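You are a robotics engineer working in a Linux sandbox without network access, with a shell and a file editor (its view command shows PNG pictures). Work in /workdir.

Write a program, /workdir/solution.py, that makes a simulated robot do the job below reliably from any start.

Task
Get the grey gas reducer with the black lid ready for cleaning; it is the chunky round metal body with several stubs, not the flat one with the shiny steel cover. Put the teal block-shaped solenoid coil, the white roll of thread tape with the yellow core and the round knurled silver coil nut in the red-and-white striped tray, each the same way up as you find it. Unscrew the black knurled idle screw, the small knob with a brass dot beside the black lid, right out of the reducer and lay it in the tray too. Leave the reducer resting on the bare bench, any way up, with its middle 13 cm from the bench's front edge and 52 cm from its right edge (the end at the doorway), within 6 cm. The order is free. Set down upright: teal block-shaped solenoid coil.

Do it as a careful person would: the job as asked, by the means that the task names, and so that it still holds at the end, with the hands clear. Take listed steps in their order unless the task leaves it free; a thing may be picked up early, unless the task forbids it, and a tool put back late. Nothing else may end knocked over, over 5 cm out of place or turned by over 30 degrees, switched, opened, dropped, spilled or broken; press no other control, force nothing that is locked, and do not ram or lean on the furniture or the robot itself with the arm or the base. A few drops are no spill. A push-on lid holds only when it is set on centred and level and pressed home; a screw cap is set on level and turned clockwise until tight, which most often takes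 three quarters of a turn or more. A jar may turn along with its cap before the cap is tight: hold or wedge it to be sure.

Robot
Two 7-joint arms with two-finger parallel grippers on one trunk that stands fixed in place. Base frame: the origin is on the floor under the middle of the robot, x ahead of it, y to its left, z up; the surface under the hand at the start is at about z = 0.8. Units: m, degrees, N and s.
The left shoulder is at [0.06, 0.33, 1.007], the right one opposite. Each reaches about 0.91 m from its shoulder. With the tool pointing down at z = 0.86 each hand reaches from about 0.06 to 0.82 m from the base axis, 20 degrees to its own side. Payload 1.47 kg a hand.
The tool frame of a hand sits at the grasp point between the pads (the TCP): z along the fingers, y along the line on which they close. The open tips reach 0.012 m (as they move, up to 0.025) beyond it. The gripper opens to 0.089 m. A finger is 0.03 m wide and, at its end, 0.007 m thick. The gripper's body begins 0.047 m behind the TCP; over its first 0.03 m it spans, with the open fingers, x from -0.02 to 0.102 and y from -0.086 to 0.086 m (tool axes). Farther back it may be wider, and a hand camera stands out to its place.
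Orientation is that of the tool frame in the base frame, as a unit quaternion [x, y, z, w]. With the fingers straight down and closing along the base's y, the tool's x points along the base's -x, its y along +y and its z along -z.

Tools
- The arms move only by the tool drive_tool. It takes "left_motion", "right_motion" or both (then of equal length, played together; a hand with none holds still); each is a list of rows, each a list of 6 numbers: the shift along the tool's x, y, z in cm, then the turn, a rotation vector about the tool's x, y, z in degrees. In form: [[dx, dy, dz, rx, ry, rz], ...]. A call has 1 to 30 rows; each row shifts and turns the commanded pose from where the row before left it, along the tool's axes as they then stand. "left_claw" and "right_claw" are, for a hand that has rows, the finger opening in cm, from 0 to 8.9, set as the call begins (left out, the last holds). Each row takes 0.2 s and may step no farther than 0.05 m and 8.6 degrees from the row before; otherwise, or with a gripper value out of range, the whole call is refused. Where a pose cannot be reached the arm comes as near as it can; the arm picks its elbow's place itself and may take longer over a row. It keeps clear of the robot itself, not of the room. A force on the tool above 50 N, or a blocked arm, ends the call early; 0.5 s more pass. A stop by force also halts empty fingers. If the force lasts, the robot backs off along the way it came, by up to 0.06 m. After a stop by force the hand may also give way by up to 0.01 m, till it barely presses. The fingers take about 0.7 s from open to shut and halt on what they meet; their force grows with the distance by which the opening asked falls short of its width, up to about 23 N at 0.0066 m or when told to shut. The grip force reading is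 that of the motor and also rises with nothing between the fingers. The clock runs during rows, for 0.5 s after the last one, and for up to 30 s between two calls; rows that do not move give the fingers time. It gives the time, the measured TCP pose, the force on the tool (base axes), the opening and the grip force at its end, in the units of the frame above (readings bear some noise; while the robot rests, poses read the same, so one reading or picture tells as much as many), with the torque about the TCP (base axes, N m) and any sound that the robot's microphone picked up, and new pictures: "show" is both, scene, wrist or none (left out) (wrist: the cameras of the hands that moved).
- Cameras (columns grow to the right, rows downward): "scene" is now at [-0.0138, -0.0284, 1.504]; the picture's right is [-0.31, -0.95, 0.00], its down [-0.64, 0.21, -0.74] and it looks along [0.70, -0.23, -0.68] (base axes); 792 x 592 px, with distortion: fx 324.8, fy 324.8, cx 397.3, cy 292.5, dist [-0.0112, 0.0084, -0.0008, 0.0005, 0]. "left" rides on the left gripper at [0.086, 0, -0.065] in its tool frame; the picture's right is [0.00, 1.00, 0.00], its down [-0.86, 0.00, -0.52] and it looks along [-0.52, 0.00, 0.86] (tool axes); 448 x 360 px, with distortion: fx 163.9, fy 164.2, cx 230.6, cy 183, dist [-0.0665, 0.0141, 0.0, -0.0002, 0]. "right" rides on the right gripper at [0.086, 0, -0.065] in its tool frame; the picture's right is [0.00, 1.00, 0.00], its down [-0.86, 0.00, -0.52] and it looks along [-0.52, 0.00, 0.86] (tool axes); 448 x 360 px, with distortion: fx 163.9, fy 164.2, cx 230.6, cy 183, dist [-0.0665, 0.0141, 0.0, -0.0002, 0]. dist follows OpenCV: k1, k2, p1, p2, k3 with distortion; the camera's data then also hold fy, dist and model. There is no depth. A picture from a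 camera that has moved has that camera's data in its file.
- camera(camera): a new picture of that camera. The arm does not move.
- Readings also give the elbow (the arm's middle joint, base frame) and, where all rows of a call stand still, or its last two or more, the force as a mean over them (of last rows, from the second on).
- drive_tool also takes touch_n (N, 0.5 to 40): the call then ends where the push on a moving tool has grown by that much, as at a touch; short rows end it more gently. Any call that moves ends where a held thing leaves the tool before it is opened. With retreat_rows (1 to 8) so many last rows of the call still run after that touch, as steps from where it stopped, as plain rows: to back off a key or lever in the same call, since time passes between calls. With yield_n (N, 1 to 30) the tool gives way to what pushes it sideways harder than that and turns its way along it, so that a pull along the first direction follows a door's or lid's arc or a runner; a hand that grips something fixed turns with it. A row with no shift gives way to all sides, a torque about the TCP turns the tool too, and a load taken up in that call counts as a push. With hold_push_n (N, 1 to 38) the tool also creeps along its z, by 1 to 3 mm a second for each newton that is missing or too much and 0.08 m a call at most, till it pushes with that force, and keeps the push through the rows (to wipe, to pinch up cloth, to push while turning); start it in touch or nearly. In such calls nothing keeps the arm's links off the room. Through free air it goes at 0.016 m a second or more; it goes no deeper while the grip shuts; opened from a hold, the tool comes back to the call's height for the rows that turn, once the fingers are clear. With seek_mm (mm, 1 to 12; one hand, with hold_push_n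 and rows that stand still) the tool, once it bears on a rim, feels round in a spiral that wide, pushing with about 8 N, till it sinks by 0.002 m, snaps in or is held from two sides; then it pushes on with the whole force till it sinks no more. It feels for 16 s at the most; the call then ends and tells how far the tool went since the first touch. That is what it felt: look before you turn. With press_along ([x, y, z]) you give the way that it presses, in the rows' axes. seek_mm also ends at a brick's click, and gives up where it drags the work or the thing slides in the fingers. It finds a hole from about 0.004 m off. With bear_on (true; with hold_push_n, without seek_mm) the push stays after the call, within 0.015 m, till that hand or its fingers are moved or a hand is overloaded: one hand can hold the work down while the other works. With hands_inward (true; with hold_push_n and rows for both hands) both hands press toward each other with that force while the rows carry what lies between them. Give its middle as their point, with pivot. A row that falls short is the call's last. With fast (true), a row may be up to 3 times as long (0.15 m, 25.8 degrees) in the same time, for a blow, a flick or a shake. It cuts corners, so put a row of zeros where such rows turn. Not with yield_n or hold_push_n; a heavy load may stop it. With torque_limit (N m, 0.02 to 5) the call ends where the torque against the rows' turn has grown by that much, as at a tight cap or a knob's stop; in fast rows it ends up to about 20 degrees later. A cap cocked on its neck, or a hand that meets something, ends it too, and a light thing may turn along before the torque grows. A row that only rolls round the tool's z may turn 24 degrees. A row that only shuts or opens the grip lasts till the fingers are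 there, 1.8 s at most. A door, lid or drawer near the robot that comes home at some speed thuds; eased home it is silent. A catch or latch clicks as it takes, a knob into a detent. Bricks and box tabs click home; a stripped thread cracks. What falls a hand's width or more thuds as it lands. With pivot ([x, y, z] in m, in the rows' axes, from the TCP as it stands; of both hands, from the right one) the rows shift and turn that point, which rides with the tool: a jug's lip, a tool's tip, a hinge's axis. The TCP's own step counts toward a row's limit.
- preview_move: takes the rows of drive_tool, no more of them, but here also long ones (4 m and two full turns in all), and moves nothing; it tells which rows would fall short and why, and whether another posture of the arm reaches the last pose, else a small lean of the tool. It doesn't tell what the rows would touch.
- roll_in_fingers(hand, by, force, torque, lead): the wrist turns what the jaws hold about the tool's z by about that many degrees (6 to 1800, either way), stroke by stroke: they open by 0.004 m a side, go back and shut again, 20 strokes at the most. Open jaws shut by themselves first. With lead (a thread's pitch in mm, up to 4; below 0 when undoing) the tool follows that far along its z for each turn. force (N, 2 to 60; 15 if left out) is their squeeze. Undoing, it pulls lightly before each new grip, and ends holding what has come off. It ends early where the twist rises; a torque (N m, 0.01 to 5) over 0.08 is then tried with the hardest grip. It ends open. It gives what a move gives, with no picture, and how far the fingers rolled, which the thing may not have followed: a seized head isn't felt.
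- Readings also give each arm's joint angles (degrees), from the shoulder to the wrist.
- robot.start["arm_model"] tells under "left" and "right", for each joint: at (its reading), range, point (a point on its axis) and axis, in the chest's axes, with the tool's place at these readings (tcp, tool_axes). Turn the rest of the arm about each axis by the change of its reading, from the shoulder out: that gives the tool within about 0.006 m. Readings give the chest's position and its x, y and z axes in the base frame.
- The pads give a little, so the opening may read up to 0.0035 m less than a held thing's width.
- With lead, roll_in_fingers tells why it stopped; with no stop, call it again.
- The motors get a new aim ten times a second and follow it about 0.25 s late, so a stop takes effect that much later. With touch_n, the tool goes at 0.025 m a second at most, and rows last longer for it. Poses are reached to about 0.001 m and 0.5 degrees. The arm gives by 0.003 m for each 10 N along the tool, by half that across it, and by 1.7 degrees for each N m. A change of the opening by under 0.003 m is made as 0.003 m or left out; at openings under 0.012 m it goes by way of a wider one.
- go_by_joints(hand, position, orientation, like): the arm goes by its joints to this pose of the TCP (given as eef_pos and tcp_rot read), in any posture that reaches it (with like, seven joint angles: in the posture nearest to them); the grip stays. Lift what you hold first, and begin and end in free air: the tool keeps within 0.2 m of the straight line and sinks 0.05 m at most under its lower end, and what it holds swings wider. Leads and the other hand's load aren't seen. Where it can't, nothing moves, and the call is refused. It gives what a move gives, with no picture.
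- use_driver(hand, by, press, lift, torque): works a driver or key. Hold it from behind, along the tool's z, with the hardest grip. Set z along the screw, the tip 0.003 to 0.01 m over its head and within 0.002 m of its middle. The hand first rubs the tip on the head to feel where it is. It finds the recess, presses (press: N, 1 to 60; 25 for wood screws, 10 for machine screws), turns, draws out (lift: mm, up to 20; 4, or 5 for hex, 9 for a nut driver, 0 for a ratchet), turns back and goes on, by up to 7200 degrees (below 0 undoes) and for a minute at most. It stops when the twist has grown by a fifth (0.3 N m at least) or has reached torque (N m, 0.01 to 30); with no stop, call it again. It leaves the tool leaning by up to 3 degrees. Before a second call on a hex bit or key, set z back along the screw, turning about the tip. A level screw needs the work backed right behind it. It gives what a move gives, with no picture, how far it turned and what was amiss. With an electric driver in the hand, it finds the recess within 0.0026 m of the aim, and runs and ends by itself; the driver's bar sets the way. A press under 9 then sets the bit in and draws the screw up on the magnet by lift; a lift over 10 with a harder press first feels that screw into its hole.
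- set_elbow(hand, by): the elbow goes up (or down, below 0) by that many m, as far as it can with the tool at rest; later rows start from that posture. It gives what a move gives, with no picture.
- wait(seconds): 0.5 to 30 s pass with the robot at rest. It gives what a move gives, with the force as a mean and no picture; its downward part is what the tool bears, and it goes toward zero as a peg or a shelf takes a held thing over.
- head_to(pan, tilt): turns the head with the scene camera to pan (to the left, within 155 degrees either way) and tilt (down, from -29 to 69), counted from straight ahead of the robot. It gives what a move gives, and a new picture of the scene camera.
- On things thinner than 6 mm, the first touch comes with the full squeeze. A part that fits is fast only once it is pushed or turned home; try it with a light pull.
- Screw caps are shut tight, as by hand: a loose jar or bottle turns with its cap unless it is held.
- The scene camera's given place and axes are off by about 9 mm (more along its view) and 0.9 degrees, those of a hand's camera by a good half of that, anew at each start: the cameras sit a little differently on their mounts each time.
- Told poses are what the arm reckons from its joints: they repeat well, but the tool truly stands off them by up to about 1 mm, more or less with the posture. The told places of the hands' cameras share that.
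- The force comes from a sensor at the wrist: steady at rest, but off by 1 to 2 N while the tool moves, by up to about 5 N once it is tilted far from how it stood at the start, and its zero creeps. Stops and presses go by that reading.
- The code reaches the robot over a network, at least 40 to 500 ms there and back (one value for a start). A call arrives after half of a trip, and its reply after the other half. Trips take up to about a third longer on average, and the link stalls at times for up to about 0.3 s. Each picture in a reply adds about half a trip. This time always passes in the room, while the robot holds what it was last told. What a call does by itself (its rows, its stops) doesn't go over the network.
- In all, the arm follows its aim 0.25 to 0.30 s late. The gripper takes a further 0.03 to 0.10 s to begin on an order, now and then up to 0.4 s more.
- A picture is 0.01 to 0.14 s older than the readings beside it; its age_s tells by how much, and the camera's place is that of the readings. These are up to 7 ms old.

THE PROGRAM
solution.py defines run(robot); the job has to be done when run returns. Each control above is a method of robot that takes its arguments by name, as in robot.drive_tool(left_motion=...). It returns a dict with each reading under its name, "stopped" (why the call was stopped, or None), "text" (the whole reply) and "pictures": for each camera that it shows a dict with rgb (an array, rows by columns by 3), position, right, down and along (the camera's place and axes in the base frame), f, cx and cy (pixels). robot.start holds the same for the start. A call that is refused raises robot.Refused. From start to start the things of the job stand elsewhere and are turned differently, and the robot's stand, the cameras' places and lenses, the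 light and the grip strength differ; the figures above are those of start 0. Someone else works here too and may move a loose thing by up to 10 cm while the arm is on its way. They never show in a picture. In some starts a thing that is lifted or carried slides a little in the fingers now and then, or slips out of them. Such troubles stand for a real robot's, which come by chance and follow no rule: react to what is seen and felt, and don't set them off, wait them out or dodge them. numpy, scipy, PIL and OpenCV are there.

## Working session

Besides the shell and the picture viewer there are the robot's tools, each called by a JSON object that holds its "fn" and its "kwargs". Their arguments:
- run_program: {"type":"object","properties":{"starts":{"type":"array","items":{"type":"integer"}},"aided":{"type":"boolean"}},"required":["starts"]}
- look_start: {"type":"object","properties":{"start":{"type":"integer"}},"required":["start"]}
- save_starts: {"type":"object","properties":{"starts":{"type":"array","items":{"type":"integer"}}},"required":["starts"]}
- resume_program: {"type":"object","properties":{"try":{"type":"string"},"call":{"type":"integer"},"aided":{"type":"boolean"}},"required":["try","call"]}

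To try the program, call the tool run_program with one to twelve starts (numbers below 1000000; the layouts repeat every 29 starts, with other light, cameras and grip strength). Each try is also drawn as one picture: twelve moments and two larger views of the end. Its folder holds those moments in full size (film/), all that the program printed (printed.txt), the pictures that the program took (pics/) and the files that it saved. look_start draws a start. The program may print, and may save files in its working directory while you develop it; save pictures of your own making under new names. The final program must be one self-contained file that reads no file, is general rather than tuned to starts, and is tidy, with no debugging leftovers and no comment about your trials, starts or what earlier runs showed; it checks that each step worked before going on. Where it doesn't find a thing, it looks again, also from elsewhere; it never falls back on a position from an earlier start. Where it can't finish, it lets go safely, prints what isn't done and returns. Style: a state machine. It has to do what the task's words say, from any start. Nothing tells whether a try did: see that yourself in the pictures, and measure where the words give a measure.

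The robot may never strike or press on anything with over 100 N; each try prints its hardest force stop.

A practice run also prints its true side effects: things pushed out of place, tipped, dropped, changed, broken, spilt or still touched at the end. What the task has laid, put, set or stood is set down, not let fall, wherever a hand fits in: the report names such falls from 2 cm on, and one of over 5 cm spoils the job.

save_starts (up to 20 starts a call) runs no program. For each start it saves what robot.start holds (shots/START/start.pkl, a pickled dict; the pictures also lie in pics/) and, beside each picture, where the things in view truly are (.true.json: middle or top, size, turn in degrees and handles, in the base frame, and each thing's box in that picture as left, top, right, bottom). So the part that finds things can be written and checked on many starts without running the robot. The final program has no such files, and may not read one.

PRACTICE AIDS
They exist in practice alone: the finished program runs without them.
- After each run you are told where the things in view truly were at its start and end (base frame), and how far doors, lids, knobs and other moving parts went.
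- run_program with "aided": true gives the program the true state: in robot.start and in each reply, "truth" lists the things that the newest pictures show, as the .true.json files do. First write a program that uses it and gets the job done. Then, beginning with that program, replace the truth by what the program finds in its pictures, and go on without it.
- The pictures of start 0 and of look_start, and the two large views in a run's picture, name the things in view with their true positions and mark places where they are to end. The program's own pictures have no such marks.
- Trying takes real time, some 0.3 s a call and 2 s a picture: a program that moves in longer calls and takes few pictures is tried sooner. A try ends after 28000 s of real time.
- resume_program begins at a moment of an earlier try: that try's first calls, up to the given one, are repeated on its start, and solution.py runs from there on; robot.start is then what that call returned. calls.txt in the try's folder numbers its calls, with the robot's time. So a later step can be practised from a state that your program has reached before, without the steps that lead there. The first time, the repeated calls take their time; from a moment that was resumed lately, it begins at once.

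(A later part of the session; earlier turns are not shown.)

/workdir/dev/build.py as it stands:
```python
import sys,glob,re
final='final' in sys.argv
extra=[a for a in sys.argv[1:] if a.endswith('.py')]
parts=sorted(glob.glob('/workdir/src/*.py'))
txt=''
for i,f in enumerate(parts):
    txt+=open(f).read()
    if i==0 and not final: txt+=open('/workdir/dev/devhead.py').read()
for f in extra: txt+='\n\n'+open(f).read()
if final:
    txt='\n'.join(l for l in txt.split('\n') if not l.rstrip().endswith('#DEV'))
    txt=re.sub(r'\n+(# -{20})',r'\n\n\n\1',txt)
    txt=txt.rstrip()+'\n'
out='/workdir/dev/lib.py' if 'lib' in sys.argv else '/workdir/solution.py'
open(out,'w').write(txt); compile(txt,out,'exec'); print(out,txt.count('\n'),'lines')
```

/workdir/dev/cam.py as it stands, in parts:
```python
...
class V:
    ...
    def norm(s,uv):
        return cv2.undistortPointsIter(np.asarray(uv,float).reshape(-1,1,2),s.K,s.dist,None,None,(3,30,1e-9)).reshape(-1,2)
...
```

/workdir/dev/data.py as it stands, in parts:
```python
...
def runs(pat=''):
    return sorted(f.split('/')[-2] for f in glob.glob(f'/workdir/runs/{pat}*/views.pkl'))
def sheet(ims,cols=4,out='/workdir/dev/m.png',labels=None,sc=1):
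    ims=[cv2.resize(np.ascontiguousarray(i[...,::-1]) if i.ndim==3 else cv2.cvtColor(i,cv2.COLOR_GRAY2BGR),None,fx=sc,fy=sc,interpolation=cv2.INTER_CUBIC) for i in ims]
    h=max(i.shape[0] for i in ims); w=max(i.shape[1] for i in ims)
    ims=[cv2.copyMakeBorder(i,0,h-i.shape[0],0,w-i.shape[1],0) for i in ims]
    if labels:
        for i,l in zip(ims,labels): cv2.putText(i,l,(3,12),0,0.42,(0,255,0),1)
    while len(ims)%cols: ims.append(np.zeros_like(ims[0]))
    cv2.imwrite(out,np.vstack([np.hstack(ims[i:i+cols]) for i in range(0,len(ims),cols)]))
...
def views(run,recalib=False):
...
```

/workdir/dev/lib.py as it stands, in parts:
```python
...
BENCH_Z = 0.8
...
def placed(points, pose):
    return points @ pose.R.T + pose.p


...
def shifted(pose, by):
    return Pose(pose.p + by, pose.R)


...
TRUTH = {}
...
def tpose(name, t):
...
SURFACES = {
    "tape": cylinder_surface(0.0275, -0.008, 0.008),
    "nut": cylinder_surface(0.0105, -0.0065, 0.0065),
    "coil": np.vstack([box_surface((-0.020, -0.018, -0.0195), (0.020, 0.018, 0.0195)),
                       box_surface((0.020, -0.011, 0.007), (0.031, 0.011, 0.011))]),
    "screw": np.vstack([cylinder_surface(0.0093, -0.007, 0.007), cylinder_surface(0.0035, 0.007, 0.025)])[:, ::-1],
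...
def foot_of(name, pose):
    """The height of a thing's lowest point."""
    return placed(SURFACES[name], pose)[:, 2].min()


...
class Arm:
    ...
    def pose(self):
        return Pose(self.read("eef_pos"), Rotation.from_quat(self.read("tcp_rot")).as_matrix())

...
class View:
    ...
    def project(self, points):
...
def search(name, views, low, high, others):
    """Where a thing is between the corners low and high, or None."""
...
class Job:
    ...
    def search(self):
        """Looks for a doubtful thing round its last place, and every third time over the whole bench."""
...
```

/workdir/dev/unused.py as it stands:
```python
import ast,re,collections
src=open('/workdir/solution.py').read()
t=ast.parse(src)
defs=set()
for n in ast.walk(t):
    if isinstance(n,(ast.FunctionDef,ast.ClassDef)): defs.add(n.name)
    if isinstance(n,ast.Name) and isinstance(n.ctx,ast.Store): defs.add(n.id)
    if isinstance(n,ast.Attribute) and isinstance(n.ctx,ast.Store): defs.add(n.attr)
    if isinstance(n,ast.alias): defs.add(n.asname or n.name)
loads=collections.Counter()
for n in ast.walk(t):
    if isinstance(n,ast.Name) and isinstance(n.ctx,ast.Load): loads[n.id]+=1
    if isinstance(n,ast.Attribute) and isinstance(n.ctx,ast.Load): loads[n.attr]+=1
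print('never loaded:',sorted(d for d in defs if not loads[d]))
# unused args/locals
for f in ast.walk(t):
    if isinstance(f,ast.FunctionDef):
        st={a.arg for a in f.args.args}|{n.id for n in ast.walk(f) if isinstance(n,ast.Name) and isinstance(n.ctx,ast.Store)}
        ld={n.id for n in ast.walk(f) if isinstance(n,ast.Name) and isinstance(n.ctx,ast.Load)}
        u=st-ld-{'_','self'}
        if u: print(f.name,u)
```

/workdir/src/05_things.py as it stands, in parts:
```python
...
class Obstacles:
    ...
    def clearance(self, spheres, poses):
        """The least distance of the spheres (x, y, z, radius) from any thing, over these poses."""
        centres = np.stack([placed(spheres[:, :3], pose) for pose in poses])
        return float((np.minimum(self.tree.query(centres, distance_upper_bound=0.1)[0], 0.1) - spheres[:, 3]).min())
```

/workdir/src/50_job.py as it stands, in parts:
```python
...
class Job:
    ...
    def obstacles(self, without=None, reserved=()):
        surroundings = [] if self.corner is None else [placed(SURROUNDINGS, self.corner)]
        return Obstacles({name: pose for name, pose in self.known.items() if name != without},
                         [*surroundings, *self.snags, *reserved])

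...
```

```bash
cd /workdir && cat dev/data.py; sed -n '/195.9/,/^ *[3-9][0-9][0-9]\.[0-9] APPROACH_SCREW/p' runs/077_start207/log.txt | cut -c1-200 | head -50; python3 dev/build.py lib
cat > dev/t65.py <<'EOF'
import data, lib, numpy as np, cv2
from lib import *
recs=data.views('077_start207') if False else data.views([r for r in data.runs('077') if r.endswith('207')][0])
ims=[]
for r in recs:
    t=r['truth'].get('nut')
    if t and t['tilt']>60:
        v=r['v']; u=v.project(np.array(t['centre'],float)).round().astype(int)
        if 30<u[0]<418 and 30<u[1]<330:
            ims.append(cv2.resize(v.rgb[u[1]-30:u[1]+30,u[0]-30:u[0]+30],None,fx=3,fy=3,interpolation=cv2.INTER_CUBIC))
            print(len(ims)-1, r['time'], r['chain'][:3], t if len(ims)==1 else '')
data.sheet(ims[:32],8,sc=1)
EOF
cd dev && python3 t65.py
```

```text
import pickle,cv2,numpy as np,glob,re
def load(run):
    out=[]
    with open(f'/workdir/runs/{run}/views.pkl','rb') as h:
        while True:
            try: r=pickle.load(h)
            except EOFError: break
            r['pic']['rgb']=cv2.imdecode(np.frombuffer(r['png'],np.uint8),1); r['run']=run; r['i']=len(out); out.append(r)
    return out
def runs(pat=''):
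    return sorted(f.split('/')[-2] for f in glob.glob(f'/workdir/runs/{pat}*/views.pkl'))
def sheet(ims,cols=4,out='/workdir/dev/m.png',labels=None,sc=1):
    ims=[cv2.resize(np.ascontiguousarray(i[...,::-1]) if i.ndim==3 else cv2.cvtColor(i,cv2.COLOR_GRAY2BGR),None,fx=sc,fy=sc,interpolation=cv2.INTER_CUBIC) for i in ims]
    h=max(i.shape[0] for i in ims); w=max(i.shape[1] for i in ims)
    ims=[cv2.copyMakeBorder(i,0,h-i.shape[0],0,w-i.shape[1],0) for i in ims]
    if labels:
        for i,l in zip(ims,labels): cv2.putText(i,l,(3,12),0,0.42,(0,255,0),1)
    while len(ims)%cols: ims.append(np.zeros_like(ims[0]))
    cv2.imwrite(out,np.vstack([np.hstack(ims[i:i+cols]) for i in range(0,len(ims),cols)]))
def show(recs,cols=4,sc=1):
    sheet([r['pic']['rgb'] for r in recs],cols,labels=[f"{r['run']} {r['i']} {r['chain'][-1]} {r['task']}" for r in recs],sc=sc)
import os
def views(run,recalib=False):
    import lib
    recs=load(run); f=f'/workdir/runs/{run}/calib.pkl'
    for r in recs:
        h=r['cam']; rd=r['reading']
        r['pose']=lib.Pose(np.array(rd[h+'_eef_pos']),lib.Rotation.from_quat(rd[h+'_tcp_rot']).as_matrix())
        r['v']=lib.View(r['pic'],[lib.placed(p,r['pose']) for p in lib.hand_outline(rd[h+'_opening'])])
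    if os.path.exists(f) and not recalib: err=pickle.load(open(f,'rb'))
    else:
        err={}
        for h in ('right','left'):
            vs=[r['v'] for r in recs if r['cam']==h and 'overview' in r['chain']][:(10 if run[:3]>='055' else 8)]
            if len(vs)>=6: err[h]=lib.mounting_error(vs)
        pickle.dump(err,open(f,'wb'))
    for r in recs: r['v'].correct(err.get(r['cam'],np.zeros(6)))
    return recs
 195.9    ~ nut [0.611, -0.102, 0.812] -59.0 0 -> [0.491, -0.066, 0.81] 7.0 90
 195.9    go right [ 0.393 -0.067  0.859] err 67.7 mm 4.3 deg [  8  10  24 125  -6  46  26] stopped in row 13 (right hand): the held thing left the tool; the commanded pose is now the measured one
 195.9 SETBACK stopped in row 13 (right hand): the held thing left the tool; the commanded pose is now the measured one
 195.9 RECOVER nut
 195.9    recover [ 0.4601 -0.0787  0.8581] 0.0099 [ 0.2 -0.2  0.1] stopped in row 13 (right hand): the held thing left the tool; the commanded pose is now the measured one
 199.4 CHOOSE nut
 199.4 SEARCH nut
 214.5    missed nut 4 views rival 0.41/74 at [ 0.425 -0.213  0.805] truth [0.491, -0.066, 0.81]
 214.5 CHOOSE nut
 214.5 SEARCH nut
 234.8    missed nut 4 views rival 0.38/38 at [ 0.637 -0.171  0.808] truth [0.491, -0.066, 0.81]
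 234.8 CHOOSE nut
 234.8    POSTPONE nut
 234.8 CHOOSE nut
 234.8 SEARCH nut
 263.7    saw nut 10 views 0.48/194 BAD err [-87.7  48.7   1. ] yaw 0.0 tilt 0/90 rival 0.61/170 at [ 0.75  -0.381  0.81 ]
 263.7 CHOOSE nut
 263.7 APPROACH_SCREW screw
 275.9    saw reducer 3 views 0.75/148 err [-0.5 -0.7 -0.2] yaw 0.3 tilt 60/61 
 280.2    shows 0.74 of 24
 283.4 UNSCREW screw
 285.6    stroke 0 0.0186 [-0.5 -0.5 -0.2] 59.8 err [-0.5 -0.7 -0.2] yaw 0.3 tilt 60/61 [0.657, 0.019, 0.912]
 327.5    stroke 8 0.0186 [-0.1 -0.   0.5] 59.8 err [ 0.5 -0.7 -1.2] yaw 0.3 tilt 60/61 [0.656, 0.018, 0.913]
 368.9    stroke 16 0.0182 [-0.1 -0.5  0.1] 59.7 err [ 0.5 -1.7 -0.2] yaw 0.3 tilt 60/61 [0.656, 0.018, 0.913]
 410.3    stroke 24 0.0186 [-0.   0.1  0.1] 59.9 err [ 0.5 -1.7 -0.2] yaw 1.3 tilt 60/61 [0.655, 0.017, 0.914]
 451.0    stroke 32 0.0179 [ 0.3 -0.2  0.7] 60.1 err [ 1.5 -1.7 -0.2] yaw 1.3 tilt 60/61 [0.654, 0.016, 0.914]
 492.2    stroke 40 0.0186 [ 0.8 -0.3  0.3] 60.1 err [ 1.5 -1.7 -0.2] yaw 1.3 tilt 60/61 [0.654, 0.015, 0.915]
 533.2    stroke 48 0.0182 [0.1 0.5 0.2] 60.0 err [ 1.5 -1.7 -1.2] yaw 1.3 tilt 60/61 [0.654, 0.013, 0.916]
 574.4    stroke 56 0.0186 [0.5 0.5 0.3] 59.9 err [ 1.5 -1.7 -1.2] yaw 1.3 tilt 60/61 [0.653, 0.012, 0.917]
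 584.3 APPROACH_SCREW screw
/workdir/dev/lib.py 1742 lines
   calib 1105 1928 [ 0.15 -0.92  6.78  0.03 -0.16  0.2 ]
0 203.4 ['look', 'look', 'look_from'] {'name': 'knurled coil nut', 'centre': [0.491, -0.066, 0.81], 'size': [0.022, 0.019, 0.013], 'yaw': 7.0, 'tilt': 90, 'foot_top_z': [0.795, 0.824]}
1 207.1 ['look', 'look', 'look_from'] 
2 210.8 ['look', 'look', 'look_from'] 
3 214.5 ['look', 'look', 'look_from'] 
4 223.5 ['look', 'look', 'look_from'] 
5 227.2 ['look', 'look', 'look_from'] 
6 231.0 ['look', 'look', 'look_from'] 
7 234.8 ['look', 'look', 'look_from'] 
8 244.6 ['look', 'look', 'overview'] 
9 246.5 ['look', 'look', 'overview'] 
10 248.4 ['look', 'look', 'overview'] 
11 250.7 ['look', 'look', 'overview'] 
12 252.8 ['look', 'look', 'overview'] 
13 254.9 ['look', 'look', 'overview'] 
14 256.8 ['look', 'look', 'overview'] 
15 258.8 ['look', 'look', 'overview'] 
16 261.1 ['look', 'look', 'overview'] 
17 263.7 ['look', 'look', 'overview'] 
18 274.4 ['look', 'look', 'look_from'] 
19 590.5 ['look', 'look', 'look_from'] 
20 659.0 ['look', 'look', 'carry'] 
21 666.1 ['look', 'look', 'set_down'] 
22 673.1 ['look', 'look', 'follow_part'] 
23 674.6 ['look', 'look', 'follow_part'] 
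24 682.0 ['look', 'look', 'look_from'] 
25 685.8 ['look', 'look', 'look_from'] 
26 689.7 ['look', 'look', 'look_from'] 
27 693.4 ['look', 'look', 'look_from'] 
28 699.6 ['look', 'look', 'look_from'] 
29 772.7 ['look', 'look', 'look_from'] 
30 789.2 ['look', 'look', 'look_from'] 
31 792.6 ['look', 'look', 'look_from'] 
32 803.5 ['look', 'look', 'look_from'] 
33 813.7 ['look', 'look', 'look_from'] 
34 817.6 ['look', 'look', 'look_from'] 
35 821.4 ['look', 'look', 'look_from'] 
```

View /workdir/dev/m.png

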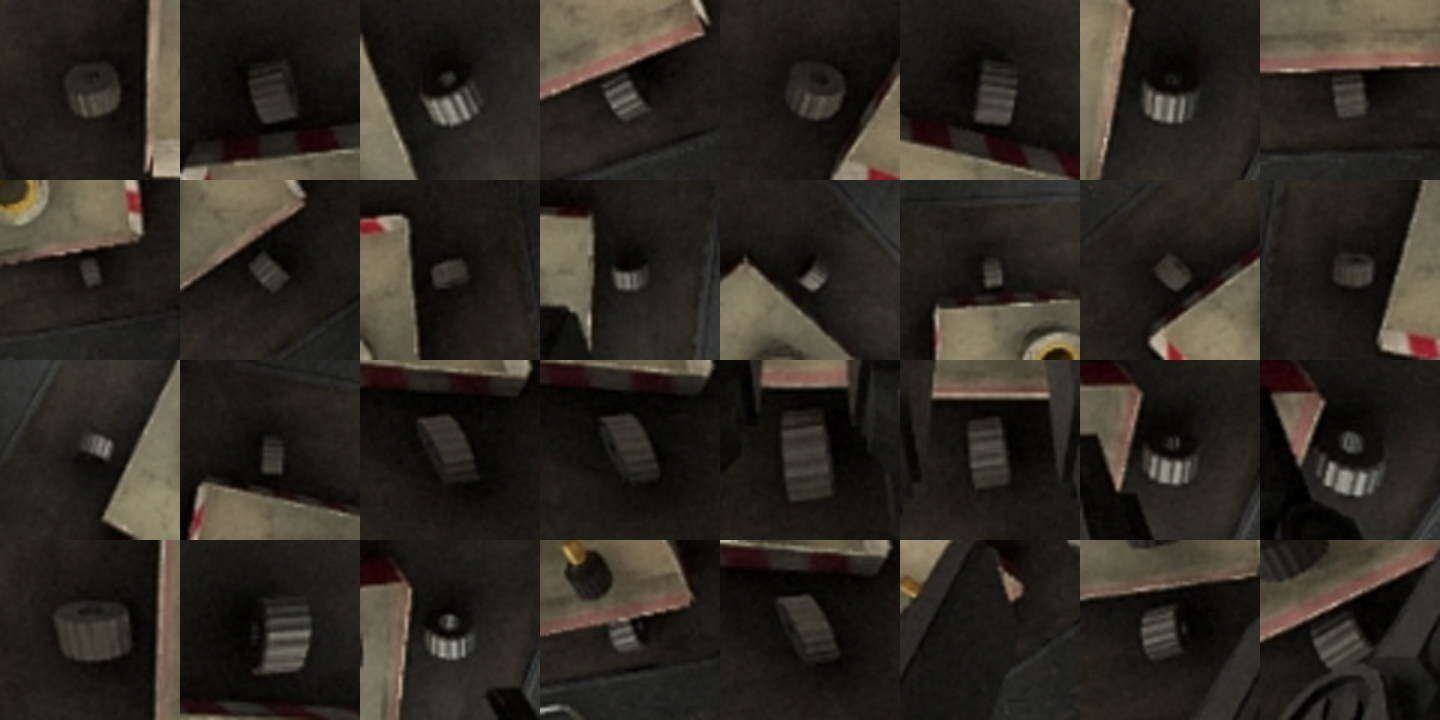

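```bash
cd /workdir && python3 - <<'EOF'
import sys
sys.path.insert(0,'dev'); from sub import sub
sub('40', '''    low = [shifted(pose, min(foot - placed(hold.load, pose)[:, 2].min(), 0) * Z) for pose in way]
    free = ndimage.binary_erosion([obstacles.clearance(shape, [pose]) > 0.012 for pose in low], border_value=1)
    return [low_pose if is_free else pose for pose, low_pose, is_free in zip(way[:-1], low, free)] + way[-1:]
''', '''    lows = (shifted(pose, min(foot - placed(hold.load, pose)[:, 2].min(), 0) * Z) for pose in way[:-1])
    return [low if obstacles.clearance(shape, [low]) > 0.015 else pose for low, pose in zip(lows, way)] + way[-1:]
''')
sub('05', '(0.058, 0.022)', '(0.058, -0.022)')
sub('05', '(0.054, -0.020)', '(0.054, 0.020)')
EOF
python3 dev/build.py; grep -hE "^ *[0-9.]+ +carry" runs/077_start1[45]*/log.txt | head -40
```

```text
/workdir/solution.py 1741 lines
  65.2    carry  foot 0.835 heading 165 slot [ 2. -0. 10.]
 100.2    carry  foot 0.839 heading -90 slot [-50.  -0.  21.]
 125.2    carry  foot 0.832 heading -90 slot [58. 14.  8.]
 540.9    carry  foot 0.838 heading 180 slot [ 54. -28.  11.]
 574.5    carry bench foot 0.820 heading -177 slot [241.   1.  52.]
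  63.3    carry  foot 0.835 heading 30 slot [ 2.  0. 10.]
  88.5    carry  foot 0.839 heading -90 slot [-54.   0.  21.]
 130.0    carry  foot 0.839 heading -90 slot [-54.   0.  21.]
 164.3    carry  foot 0.839 heading 90 slot [-54.   0.  21.]
 189.2    carry  foot 0.832 heading -90 slot [58. 14.  8.]
 585.7    carry  foot 0.838 heading 180 slot [ 54. -28.  11.]
 617.7    carry bench foot 0.820 heading -177 slot [241.   3.  52.]
  73.4    carry  foot 0.835 heading 165 slot [ 2.  0. 10.]
 103.0    carry  foot 0.839 heading -90 slot [-50.   0.  21.]
 129.6    carry  foot 0.832 heading -90 slot [58. 14.  8.]
 547.8    carry  foot 0.838 heading 180 slot [ 54. -28.  11.]
 616.2    carry bench foot 0.820 heading -177 slot [244.   1.  52.]
  72.9    carry  foot 0.835 heading 150 slot [ 2.  0. 10.]
 103.3    carry  foot 0.839 heading -90 slot [-54.   0.  21.]
 129.3    carry  foot 0.832 heading -90 slot [58. 14.  8.]
 561.2    carry  foot 0.838 heading 180 slot [ 54. -24.  11.]
 595.1    carry bench foot 0.820 heading -177 slot [242.  -0.  52.]
  70.4    carry  foot 0.835 heading 150 slot [ 2.  0. 10.]
 100.4    carry  foot 0.839 heading -90 slot [-54.   0.  21.]
 125.0    carry  foot 0.832 heading -90 slot [58. 14.  8.]
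 536.8    carry  foot 0.838 heading 180 slot [ 54. -24.  11.]
 569.9    carry bench foot 0.820 heading -179 slot [242.  -2.  52.]
 618.2    carry bench foot 0.820 heading -179 slot [242.  -2.  52.]
  69.3    carry  foot 0.835 heading 30 slot [ 2. -0. 10.]
  97.4    carry  foot 0.839 heading -90 slot [-54.   0.  21.]
 126.0    carry  foot 0.832 heading -90 slot [58. 14.  8.]
 567.9    carry  foot 0.838 heading -180 slot [ 54. -28.  11.]
 604.1    carry bench foot 0.820 heading -177 slot [243.   1.  52.]
  65.0    carry  foot 0.835 heading 165 slot [ 2.  0. 10.]
 106.3    carry  foot 0.835 heading 30 slot [ 2.  0. 10.]
 130.5    carry  foot 0.839 heading -90 slot [-50.   0.  21.]
 155.0    carry  foot 0.832 heading -90 slot [58. 14.  8.]
 573.4    carry  foot 0.838 heading 180 slot [ 54. -24.  11.]
 606.7    carry bench foot 0.820 heading -177 slot [239.   2.  52.]
```

{"fn": "run_program", "kwargs": {"starts": [158,207,209,141], "aided": true}}

```text
start 158: the program ran to its end; ended at 780 s after 381 calls; force stops 0; side effects: none; picture: runs/078_start158/film.png
truly, at the start (base frame, m): teal solenoid coil middle [0.645, -0.052, 0.825], turned -125.0 degrees; striped card tray top [0.46, -0.12, 0.802], turned -90.0 degrees; thread tape spool middle [0.625, 0.119, 0.813], turned -147.0 degrees; knurled coil nut middle [0.705, -0.11, 0.811], turned -90.0 degrees; black-lidded gas reducer middle [0.783, 0.032, 0.857], turned 168.0 degrees; bench front strip top [0.46, 0.23, 0.8], turned -90.0 degrees; striped card tray middle [0.46, -0.12, 0.81], turned -90.0 degrees
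truly, at the end (base frame, m): teal solenoid coil middle [0.462, -0.169, 0.824], turned -180.0 degrees; striped card tray top [0.46, -0.12, 0.802], turned -90.0 degrees; thread tape spool middle [0.463, -0.119, 0.812], turned -15.0 degrees; knurled coil nut middle [0.474, -0.064, 0.81], turned -90.0 degrees; black-lidded gas reducer middle [0.46, 0.121, 0.852], turned -177.0 degrees; bench front strip top [0.46, 0.23, 0.8], turned -90.0 degrees; cotton waste wad middle [0.672, 0.708, 0.82]
truly, parts that move: pliers jaw turns from 0 (shut) to 32 (open) degrees: 0 at the start, 0 to 0 on the way, 0 at the end
Not done: the idle screw does not lie in the tray.

start 207: the program ran to its end; ended at 681 s after 357 calls; force stops 0; side effects: none; picture: runs/078_start207/film.png
truly, at the start (base frame, m): teal solenoid coil middle [0.595, -0.052, 0.825], turned -125.0 degrees; striped card tray top [0.41, -0.12, 0.802], turned -90.0 degrees; thread tape spool middle [0.567, 0.086, 0.813], turned 172.0 degrees; knurled coil nut middle [0.655, -0.11, 0.811], turned -90.0 degrees; black-lidded gas reducer middle [0.733, 0.032, 0.857], turned 168.0 degrees; bench front strip top [0.41, 0.23, 0.8], turned -90.0 degrees; striped card tray middle [0.41, -0.12, 0.81], turned -90.0 degrees; black knurled idle screw middle [0.657, 0.019, 0.912], turned 168.0 degrees; hex key middle [0.575, -0.181, 0.807], turned -88.0 degrees
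truly, at the end (base frame, m): teal solenoid coil middle [0.411, -0.179, 0.824], turned 0.0 degrees; striped card tray top [0.41, -0.12, 0.802], turned -90.0 degrees; thread tape spool middle [0.411, -0.117, 0.812], turned -128.0 degrees; knurled coil nut middle [0.431, -0.071, 0.81], turned 0.0 degrees; black-lidded gas reducer middle [0.408, 0.122, 0.852], turned -177.0 degrees; bench front strip top [0.41, 0.23, 0.8], turned -90.0 degrees; cotton waste wad middle [0.622, 0.708, 0.82]
truly, parts that move: pliers jaw turns from 0 (shut) to 32 (open) degrees: 0 at the start, 0 to 0 on the way, 0 at the end

start 209: the program ran to its end; ended at 721 s after 384 calls; force stops 0; side effects: none; picture: runs/078_start209/film.png
truly, at the start (base frame, m): teal solenoid coil middle [0.545, -0.102, 0.825], turned -125.0 degrees; striped card tray top [0.36, -0.17, 0.802], turned -90.0 degrees; thread tape spool middle [0.524, 0.076, 0.813], turned 95.0 degrees; knurled coil nut middle [0.605, -0.16, 0.811], turned -90.0 degrees; black-lidded gas reducer middle [0.683, -0.018, 0.857], turned 168.0 degrees; bench front strip top [0.36, 0.18, 0.8], turned -90.0 degrees; striped card tray middle [0.36, -0.17, 0.81], turned -90.0 degrees; hex key middle [0.525, -0.231, 0.807], turned -88.0 degrees; black knurled idle screw middle [0.607, -0.031, 0.912], turned 168.0 degrees; green screwdriver middle [0.562, -0.316, 0.817], turned -107.0 degrees; 19 mm spanner middle [0.655, -0.288, 0.809], turned -87.0 degrees
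truly, at the end (base frame, m): teal solenoid coil middle [0.364, -0.213, 0.824], turned 180.0 degrees; striped card tray top [0.36, -0.17, 0.802], turned -90.0 degrees; thread tape spool middle [0.363, -0.166, 0.812], turned 96.0 degrees; knurled coil nut middle [0.378, -0.112, 0.81], turned -88.0 degrees; black-lidded gas reducer middle [0.359, 0.072, 0.852], turned -177.0 degrees; bench front strip top [0.36, 0.18, 0.8], turned -90.0 degrees; cotton waste wad middle [0.572, 0.658, 0.82]; probe rod middle [0.734, 0.675, 0.806], slid to -0.0 (shut -0.085, open 0.0); blue jar lid middle [0.705, -0.412, 0.813], turned -90.0 degrees
truly, parts that move: probe rod slides from -85 (shut) to 0 (open) mm: -0 at the start, -0 to -0 on the way, -0 at the end; pliers jaw turns from 0 (shut) to 32 (open) degrees: 0 at the start, 0 to 0 on the way, 0 at the end

start 141: the program ran to its end; ended at 793 s after 401 calls; force stops 0; side effects: none; picture: runs/078_start141/film.png
truly, at the start (base frame, m): teal solenoid coil middle [0.595, -0.002, 0.825], turned -125.0 degrees; striped card tray top [0.41, -0.07, 0.802], turned -90.0 degrees; thread tape spool middle [0.571, 0.171, 0.813], turned 116.0 degrees; knurled coil nut middle [0.655, -0.06, 0.811], turned -90.0 degrees; black-lidded gas reducer middle [0.733, 0.082, 0.857], turned 168.0 degrees; bench front strip top [0.41, 0.28, 0.8], turned -90.0 degrees; striped card tray middle [0.41, -0.07, 0.81], turned -90.0 degrees; hex key middle [0.575, -0.131, 0.807], turned -88.0 degrees; black knurled idle screw middle [0.657, 0.069, 0.912], turned 168.0 degrees; green screwdriver middle [0.612, -0.216, 0.817], turned -107.0 degrees
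truly, at the end (base frame, m): teal solenoid coil middle [0.412, -0.119, 0.824], turned -180.0 degrees; striped card tray top [0.41, -0.07, 0.802], turned -90.0 degrees; thread tape spool middle [0.413, -0.068, 0.812], turned -110.0 degrees; knurled coil nut middle [0.426, -0.012, 0.81], turned -105.0 degrees; black-lidded gas reducer middle [0.411, 0.17, 0.852], turned -177.0 degrees; bench front strip top [0.41, 0.28, 0.8], turned -90.0 degrees; cotton waste wad middle [0.622, 0.758, 0.82]; floral cloth middle [0.718, 0.428, 0.804], its own corners [[0.534, 0.634, 0.801], [0.549, 0.22, 0.801], [0.893, 0.22, 0.801], [0.877, 0.644, 0.801]], 84% lying open
truly, parts that move: pliers jaw turns from 0 (shut) to 32 (open) degrees: 0 at the start, 0 to 0 on the way, 0 at the end
Not done: the idle screw does not lie in the tray.
```

```bash
cd /workdir && cp old/final_065.py solution.py; for s in 158 141 207 209; do echo "== $s"; grep -E "feet|  carry" runs/078_start$s/log.txt | sed -n 5,6p | cut -c1-200; sed -n '/CARRY screw/,/GRIP_REDUCER/p' runs/078_start$s/log.txt | cut -c1-200 | head -30; done
```

```text
== 158
 126.9    feet [ 7 13 15 15 15 15 15 15 15 15 15 15 15 27 27 27 27]
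 126.9    carry  foot 0.832 heading -90 slot [ 58. -14.   8.]
 545.8 CARRY screw
 545.8    feet [118 118 110 102  95  87  79  71  64  56  48  40  33  33  33  33  33  33  33  33  33  33  33]
 545.8    carry  foot 0.838 heading 180 slot [54. 12. 11.]
 551.4    ~ screw [0.695, -0.015, 0.936] -179.0 61 -> [0.438, -0.068, 0.854] -157.0 39
 551.4    shows 0.65 of 60
 551.4 SET_DOWN screw
 555.2    ~ screw [0.438, -0.068, 0.854] -157.0 39 -> [0.438, -0.067, 0.819] -157.0 39
 555.2    down True [-0.1 -0.2  0.5] [ 0.3 -0.1  0.3] 0.0187
 557.1    ~ screw [0.438, -0.067, 0.819] -157.0 39 -> [0.448, -0.067, 0.813] -90.0 90
 558.8    missed screw 1 views  truth [0.448, -0.067, 0.813]
 558.8 CHOOSE screw
 558.8 SEARCH screw
 581.1    missed screw 4 views rival 0.40/73 at [ 0.42  -0.078  0.813] truth [0.448, -0.067, 0.813]
 581.1 CHOOSE screw
 581.1 SEARCH screw
 601.7    missed screw 4 views rival 0.43/77 at [ 0.416 -0.065  0.814] truth [0.448, -0.067, 0.813]
 601.7 CHOOSE screw
 601.7    POSTPONE screw
 601.7 CHOOSE screw
 601.7 SEARCH screw
 601.7    unwind [ -52.   47.  104.  129.  -56.   72. -100.]
 635.4    saw screw 10 views 0.49/192 BAD err [  46.7 -147.8   -2.5] yaw 0.0 tilt 0/90 rival 0.53/173 at [ 0.937 -0.226  0.809]
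 635.4 CHOOSE screw
 635.4 APPROACH_PART screw
 635.4    POSTPONE screw
 635.4 CHOOSE screw
 635.4 GRIP_REDUCER reducer
== 141
 127.5    feet [ 7 14 15 15 15 15 15 15 15 15 15 15 15 27 27 27 27]
 127.5    carry  foot 0.832 heading -90 slot [ 58. -14.   8.]
 543.6 CARRY screw
 543.6    feet [117 117 109 101  93  85  77  69  61  53  45  37  33  33  33  33  33  33  33  33  33  33]
 543.6    carry  foot 0.838 heading 180 slot [54. 12. 11.]
 549.0    ~ screw [0.646, 0.03, 0.935] -158.0 60 -> [0.389, -0.016, 0.856] -138.0 41
 549.0    shows 0.75 of 68
 549.0 SET_DOWN screw
 552.9    ~ screw [0.389, -0.016, 0.856] -138.0 41 -> [0.389, -0.016, 0.819] -138.0 41
 552.9    down True [-0.1  0.2 -0. ] [-0.6  1.1  0.3] 0.018
 554.8    ~ screw [0.389, -0.016, 0.819] -138.0 41 -> [0.399, -0.013, 0.813] -87.0 90
 556.5    missed screw 1 views  truth [0.399, -0.013, 0.813]
 556.5 CHOOSE screw
 556.5 SEARCH screw
 578.7    missed screw 4 views rival 0.39/59 at [ 0.417 -0.131  0.821] truth [0.399, -0.013, 0.813]
 578.7 CHOOSE screw
 578.7 SEARCH screw
 591.7    unwind [-86. -26. 118. 105.  24.  73.  -4.]
 604.4    missed screw 4 views rival 0.46/77 at [ 0.44  -0.163  0.814] truth [0.399, -0.013, 0.813]
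 604.4 CHOOSE screw
 604.4    POSTPONE screw
 604.4 CHOOSE screw
 604.4 SEARCH screw
 634.5    saw screw 10 views 0.53/198 BAD err [ 491.1 -164.5    2.9] yaw 0.0 tilt 90/90 rival 0.62/192 at [ 0.882 -0.195  0.821]
 634.5 CHOOSE screw
 634.5 APPROACH_PART screw
 634.5    plan right [ 0.883 -0.177  0.84 ] heading 0 lean 45 w 0.019 open 0.039  loose
 640.2    missed screw 1 views rival 0.34/15 at [ 0.891 -0.173  0.807] truth [0.399, -0.013, 0.813]
 640.2 CHOOSE screw
 640.2 SEARCH screw
 651.5    missed screw 3 views rival 0.44/41 at [ 0.702 -0.114  0.81 ] truth [0.399, -0.013, 0.813]
 651.5 CHOOSE screw
== 207
 542.6    feet [118 118 110 102  94  86  78  69  61  53  45  37  33  33  33  33  33  33  33  33  33  33]
 542.6    carry  foot 0.838 heading 180 slot [50. 12. 11.]
 542.6 CARRY screw
 542.6    feet [118 118 110 102  94  86  78  69  61  53  45  37  33  33  33  33  33  33  33  33  33  33]
 542.6    carry  foot 0.838 heading 180 slot [50. 12. 11.]
 547.9    ~ screw [0.646, -0.016, 0.935] 180.0 61 -> [0.386, -0.072, 0.853] -162.0 40
 547.9    shows 0.72 of 70
 547.9 SET_DOWN screw
 551.5    ~ screw [0.386, -0.072, 0.853] -162.0 40 -> [0.385, -0.071, 0.819] -162.0 40
 551.5    down True [-0.1 -0.1  1.7] [ 0.  -0.3  0.5] 0.0186
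 553.4    ~ screw [0.385, -0.071, 0.819] -162.0 40 -> [0.395, -0.072, 0.813] -91.0 90
 555.1    saw screw 1 views 0.66/35 err [ 0.2  0.  -1.7] yaw 0.0 tilt 0/90 
 555.1 CHOOSE screw
 555.1 APPROACH_PART tape
 555.1    POSTPONE tape
 555.1 CHOOSE tape
 555.1 GRIP_REDUCER reducer
== 209
 125.8    feet [ 7 14 20 22 22 22 22 22 22 22 22 22 22 22 34 34 34 34 34 34 34 34 34]
 125.8    carry  foot 0.839 heading -90 slot [-50.   0.  21.]
 536.8 CARRY screw
 536.8    feet [117 117 109 101  93  85  77  69  61  53  45  37  33  33  33  33  33  33  33  33  33  33]
 536.8    carry  foot 0.838 heading 180 slot [54. 12. 11.]
 542.0    ~ screw [0.595, -0.067, 0.935] -152.0 61 -> [0.339, -0.116, 0.855] -124.0 40
 542.0    shows 0.69 of 58
 542.0 SET_DOWN screw
 545.5    ~ screw [0.339, -0.116, 0.855] -124.0 40 -> [0.338, -0.116, 0.819] -124.0 40
 545.5    down True [-0.2 -0.7 -1.9] [ 0.9 -0.6  0.5] 0.0188
 547.3    ~ screw [0.338, -0.116, 0.819] -124.0 40 -> [0.349, -0.117, 0.813] -88.0 90
 548.9    saw screw 1 views 0.55/29 err [ 0.7  0.  -0.1] yaw 0.0 tilt 0/90 
 548.9 CHOOSE screw
 548.9 GRIP_REDUCER reducer
```

```bash
cd /workdir && python3 dev/build.py lib >/dev/null; cat > dev/t66.py <<'EOF'
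import data, lib, numpy as np, cv2
from lib import *
ims=[]
for run in ('078_start158','078_start141','078_start209','077_start141'):
    recs=data.views(run); n=0
    for r in recs:
        t=r['truth'].get('screw')
        if t and t['tilt']>80 and n<6 and t['centre'][2]<0.82:
            v=r['v']; u=v.project(np.array(t['centre'],float)).round().astype(int)
            if 35<u[0]<413 and 35<u[1]<325:
                ims.append(cv2.resize(v.rgb[u[1]-35:u[1]+35,u[0]-35:u[0]+35],None,fx=3,fy=3,interpolation=cv2.INTER_CUBIC)); n+=1
    while len(ims)%6: ims.append(ims[0]*0)
data.sheet(ims,6,sc=1)
EOF
cd dev && python3 t66.py; cd ..; sed -n '1,/APPROACH_SCREW/p' runs/078_start207/log.txt | cut -c1-170 | head -90
```

```text
   calib 1398 2222 [ 3.13  0.24 -1.38  0.19 -0.12  0.19]
   calib 1158 2005 [ 3.72 -1.65  9.96  0.08 -0.21 -0.23]
   calib 1297 2058 [-1.6  -0.14  0.22 -0.32  0.34 -0.01]
   calib 1186 2062 [ 3.71 -1.97 11.03  0.04 -0.22 -0.24]
   0.0 SURVEY 
  24.3    calib 1145 1909 [ 0.26 -1.08  6.7   0.01 -0.15  0.2 ]
  24.3    saw tray 10 views 0.74/617 err [ 1.5 -1.2 -0.6] yaw -0.2 tilt 0/0 rival 0.42/340 at [0.602 0.27  0.795]
  24.3    saw reducer 10 views 0.72/475 err [-0.5  0.4 -0.3] yaw 0.6 tilt 61/61 rival 0.35/118 at [0.599 0.105 0.868]
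  24.3    saw tape 10 views 0.88/490 err [-0.5 -1.6  1. ] yaw 0.0 tilt 6/0 rival 0.38/151 at [ 0.596 -0.051  0.834]
  24.3    saw coil 10 views 0.81/678 err [ 0.1 -2.1  1.1] yaw -1.8 tilt 5/0 rival 0.24/203 at [ 0.576 -0.039  0.814]
  24.3    saw nut 10 views 0.76/414 err [-0.4 -1.3 -0.1] yaw 0.0 tilt 0/0 rival 0.57/131 at [ 0.756 -0.386  0.807]
  24.3    corner [ 0.28  -0.399  0.8  ] 0.0 0.75 0.74
  24.3 CHOOSE 
  24.3 APPROACH_PART tape
  24.3    plan right [0.567 0.084 0.83 ] heading 131 lean 0 w 0.055 open 0.075  
  63.0    saw tape 1 views 0.81/53 err [ 0.4 -0.1  1. ] yaw 0.0 tilt 0/0 
  63.0 PICK_PART tape
  64.5    ~ tape [0.567, 0.086, 0.813] 172.0 0 -> [0.606, 0.056, 0.813] 174.0 0
  64.5    ~ tape [0.606, 0.056, 0.813] 174.0 0 -> [0.637, 0.033, 0.813] 179.0 0
  64.5    missed tape 1 views rival 0.04/3 at [0.573 0.072 0.814] truth [0.637, 0.033, 0.813]
  66.0    ~ tape [0.637, 0.033, 0.813] 179.0 0 -> [0.641, 0.03, 0.813] 179.0 0
  66.0 CHOOSE tape
  66.0 SEARCH tape
  86.1    saw tape 4 views 0.73/178 err [-0.2 -0.8  0.5] yaw 0.0 tilt 2/0 rival 0.37/22 at [ 0.615 -0.112  0.805]
  86.1 CHOOSE tape
  86.1 APPROACH_PART tape
  86.1    POSTPONE tape
  86.1 CHOOSE tape
  86.1 APPROACH_PART coil
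  86.1    plan right [ 0.598 -0.056  0.854] heading -37 lean 30 w 0.036 open 0.056  
  99.2    saw coil 1 views 0.68/60 err [-0.3 -1.4  1.1] yaw -1.0 tilt 0/0 
  99.2 PICK_PART coil
 100.5    saw coil 1 views 0.70/64 err [-0.3 -1.2  1.1] yaw -1.0 tilt 0/0 
 107.0    width 0.0361 [-0.19  0.11 -0.07]
 107.0 CARRY coil
 107.0    feet [ 8 14 21 22 22 22 22 22 22 22 22 22 22 22 22 22 22 22 22 22 22 22 22 22 22 22 34 34 34 34 34 34 34 34 34 34 34 34 34 34 34 22 22 34 34]
 107.0    carry  foot 0.839 heading 90 slot [-54.   0.  21.]
 114.6    ~ coil [0.595, -0.052, 0.825] -126.0 0 -> [0.475, -0.136, 0.862] -48.0 11
 118.2    ~ coil [0.475, -0.136, 0.862] -48.0 11 -> [0.411, -0.181, 0.857] 0.0 4
 118.2    go right [ 0.411 -0.177  0.886] err 2.0 mm 0.3 deg [  35  -13  -24  148   36   44 -105] 
 118.2    shows 0.91 of 64
 118.2 SET_DOWN coil
 121.8    ~ coil [0.411, -0.181, 0.857] 0.0 4 -> [0.411, -0.18, 0.825] 0.0 4
 121.8    down True [0.1 0.3 5.9] [0.2 0.  0.1] 0.0361
 125.4    saw coil 1 views 0.68/65 err [-0.1 -2.8 -2. ] yaw 0.1 tilt 0/0 
 125.4 CHOOSE coil
 125.4 APPROACH_PART nut
 125.4    plan right [ 0.655 -0.111  0.832] heading -75 lean 0 w 0.021 open 0.041  
 134.0    saw nut 1 views 0.72/43 err [-0.8 -0.9 -0.1] yaw 0.0 tilt 0/0 
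 134.0 PICK_PART nut
 135.5    saw nut 1 views 0.73/43 err [-0.5 -0.9 -0.1] yaw 0.0 tilt 0/0 
 140.8    ~ nut [0.655, -0.11, 0.811] -90.0 0 -> [0.655, -0.112, 0.812] -76.0 2
 140.8    width 0.0194 [-0.21  0.02 -0.02]
 140.8 CARRY nut
 140.8    feet [ 7 13 15 15 15 15 15 15 15 15 15 15 15 15 15 27 27 27 27 27 27]
 140.8    carry  foot 0.832 heading 0 slot [ 50. -18.   8.]
 146.4    ~ nut [0.655, -0.112, 0.812] -76.0 2 -> [0.43, -0.071, 0.834] 0.0 1
 146.4    shows 0.54 of 78
 146.4 SET_DOWN nut
 149.3    ~ nut [0.43, -0.071, 0.833] 0.0 1 -> [0.431, -0.071, 0.811] 0.0 2
 149.3    down True [0.  0.1 6.8] [ 0.1 -0.1  0. ] 0.0194
 152.9    saw nut 1 views 0.78/39 err [-1.3 -1.  -2. ] yaw 0.0 tilt 0/0 
 152.9 CHOOSE nut
 152.9 APPROACH_SCREW screw
```

View /workdir/dev/m.png

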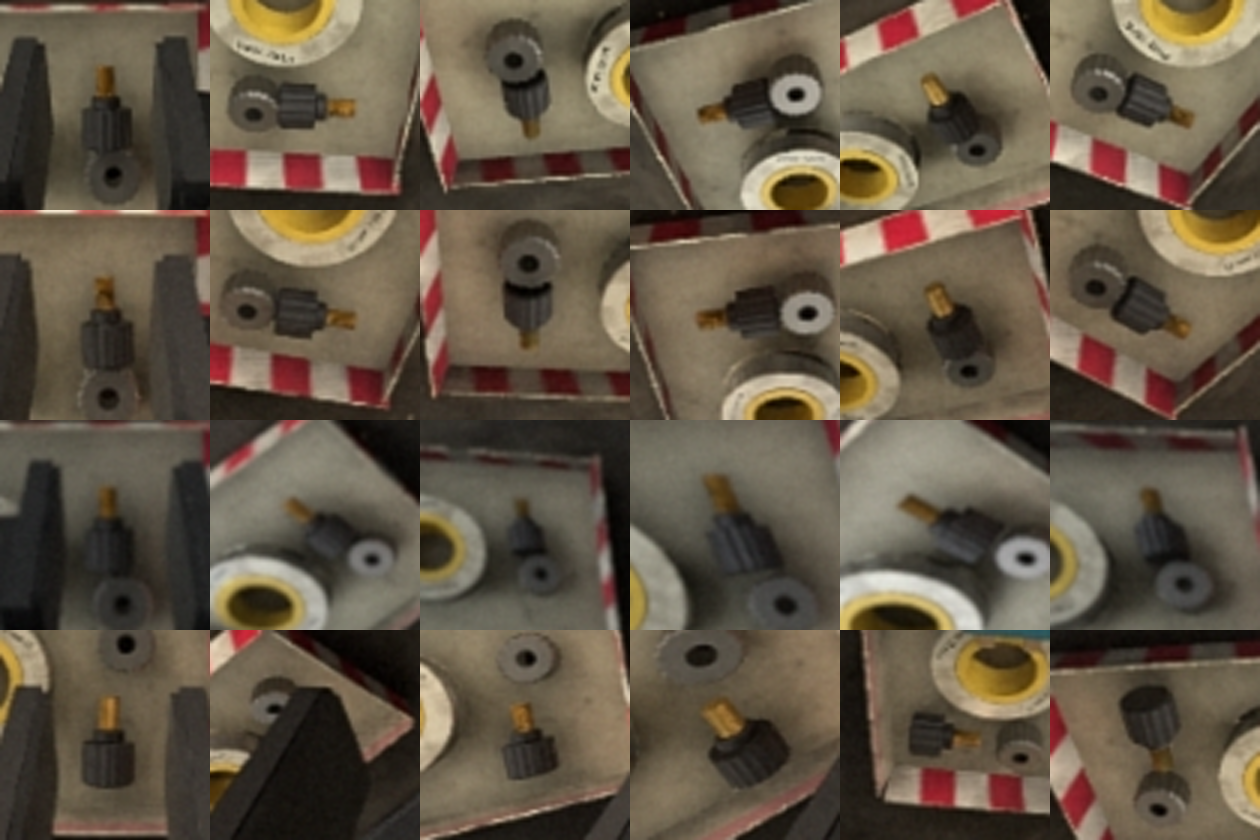

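```bash
cd /workdir && python3 - <<'EOF'
import sys
sys.path.insert(0,'dev'); from sub import sub
sub('05', '(0.058, -0.022)', '(0.058, 0.022)')
sub('05', '(0.054, 0.020)', '(0.054, -0.020)')
sub('40', 'obstacles.clearance(shape, [low]) > 0.015', 'obstacles.clearance(shape, [low]) > 0.02')
sub('35', '''    return -0.008 < foot_of(name, pose) - BENCH_Z < 0.03 and all(
        np.linalg.norm(placed(SURFACES[other], place) - pose.p, axis=1).min() > 0.009
''', '''    middle = placed(SURFACES[name].mean(0), pose)
    return -0.008 < foot_of(name, pose) - BENCH_Z < 0.03 and all(
        np.linalg.norm(placed(SURFACES[other], place) - middle, axis=1).min() > 0.009
''')
EOF
python3 dev/build.py lib; cat > dev/t67.py <<'EOF'
import data, lib, numpy as np, cv2
from lib import *
print({k:(1000*v.mean(0)).round(1) for k,v in SURFACES.items()})
for run in ('078_start158','078_start141'):
    recs=data.views(run)
    rs=[r for r in recs if 'look_round' in r['chain'] and r['task']=='screw'][:4]
    lib.TRUTH.update(rs[-1]['truth'])
    others={n:tpose(n,lib.TRUTH[n]) for n in ('tape','coil','nut','tray')}
    c=np.array(lib.TRUTH['screw']['centre'])[:2]
    search('screw',[r['v'] for r in rs],c-0.2,c+0.2,others)
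EOF
cd dev && python3 t67.py
```

```text
/workdir/dev/lib.py 1742 lines
{'tape': array([0., 0., 0.]), 'nut': array([-0., -0., -0.]), 'coil': array([ 2.5, -0. ,  0.9]), 'screw': array([ 4.6,  0. , -0. ]), 'tray': array([ 0. ,  0. , 10.5]), 'reducer': array([  4.6, -21.6,  -7.1])}
   saw screw 4 views 0.68/124 err [-0.7 -0.3  0.2] yaw 0.0 tilt 0/90 rival 0.42/73 at [ 0.471 -0.189  0.818]
   saw screw 4 views 0.66/118 err [-0.1  0.2  0.3] yaw 0.0 tilt 0/90 rival 0.46/83 at [ 0.364 -0.162  0.809]
```

```bash
cd /workdir && python3 dev/build.py final && awk 'length>120' solution.py; python3 dev/unused.py; grep -n "DEV\|log(" solution.py; diff old/final_065.py solution.py; cp solution.py old/final_079.py; rm -rf old/src_079; cp -r src old/src_079
```

```text
/workdir/solution.py 1609 lines
never loaded: ['_', '__init__', 'approach_part', 'approach_screw', 'carry', 'choose', 'finish', 'grip_reducer', 'inspect', 'pick_part', 'set_down', 'survey', 'unscrew']
540:        self.tones = np.log(np.dstack([(red + green + blue) / 3, (red + green) / (2 * blue), red / green]))
148c148
< ROUND_PARTS, ANY_WAY_UP = ("tape", "nut"), ("screw",)
---
> ROUND_PARTS, ANY_WAY_UP, APT_TO_TUMBLE = ("tape", "nut"), ("screw",), ("coil", "nut")
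710,714c710,711
< def scan(edges, views, low, high, height, spread, count=10):
<     """The best few places between the corners low and high for edges that lie flat at this height."""
<     cell = 0.7 * spread
<     margin = int(abs(edges.points[:, :2]).max() / cell) + 3
<     xs, ys = (np.arange(a - margin * cell, b + margin * cell, cell) for a, b in zip(low, high))
---
> def from_above(views, xs, ys, height):
>     """A level grid of points and their mean tones in the views, NaN where they are out of sight."""
719a717,725
>     return grid, tones
> 
> 
> def scan(edges, views, low, high, height, spread, count=10):
>     """The best few places between the corners low and high for edges that lie flat at this height."""
>     cell = 0.7 * spread
>     margin = int(abs(edges.points[:, :2]).max() / cell) + 3
>     xs, ys = (np.arange(a - margin * cell, b + margin * cell, cell) for a, b in zip(low, high))
>     grid, tones = from_above(views, xs, ys, height)
729c735
<     return [np.array([xs[i], ys[j], height]) for i, j in peaks]
---
>     return grid[tuple(peaks.T)]
836a843
>     middle = placed(SURFACES[name].mean(0), pose)
838c845
<         np.linalg.norm(placed(SURFACES[other], place) - pose.p, axis=1).min() > 0.009
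---
>         np.linalg.norm(placed(SURFACES[other], place) - middle, axis=1).min() > 0.009
892a900,906
> def find_clutter(views, low, high, known):
>     """Points on whatever else stands out from the bench by its colour, such as a tool's handle."""
>     grid, tones = from_above(views, *(np.arange(a, b, 0.004) for a, b in zip(low, high)), MAT_Z + 0.015)
>     spots = grid[np.nan_to_num(abs(tones[..., 2] - np.nanmedian(tones[..., 2]))) > 0.25]
>     return spots[Obstacles(known).tree.query(spots)[0] > 0.02]
> 
> 
1073a1088,1095
> def lowered(way, hold, obstacles):
>     """The way, let down wherever there is room, till the part could just slide clear of the fingers."""
>     shape = np.vstack([hand_shape(hold.width), as_spheres(hold.load)])
>     foot = MAT_Z + min(PARTS[hold.name].height, GRIP_BAND) + 0.002
>     lows = (shifted(pose, min(foot - placed(hold.load, pose)[:, 2].min(), 0) * Z) for pose in way[:-1])
>     return [low if obstacles.clearance(shape, [low]) > 0.02 else pose for low, pose in zip(lows, way)] + way[-1:]
> 
> 
1150a1173
>         self.clutter = []  # where other things were seen to lie
1289a1313
>         self.clutter = [find_clutter(views, *WORK_AREA, self.known)]
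1519a1544,1545
>         if hold.name in APT_TO_TUMBLE:
>             way = lowered(way, hold, self.obstacles(reserved=self.clutter))
```

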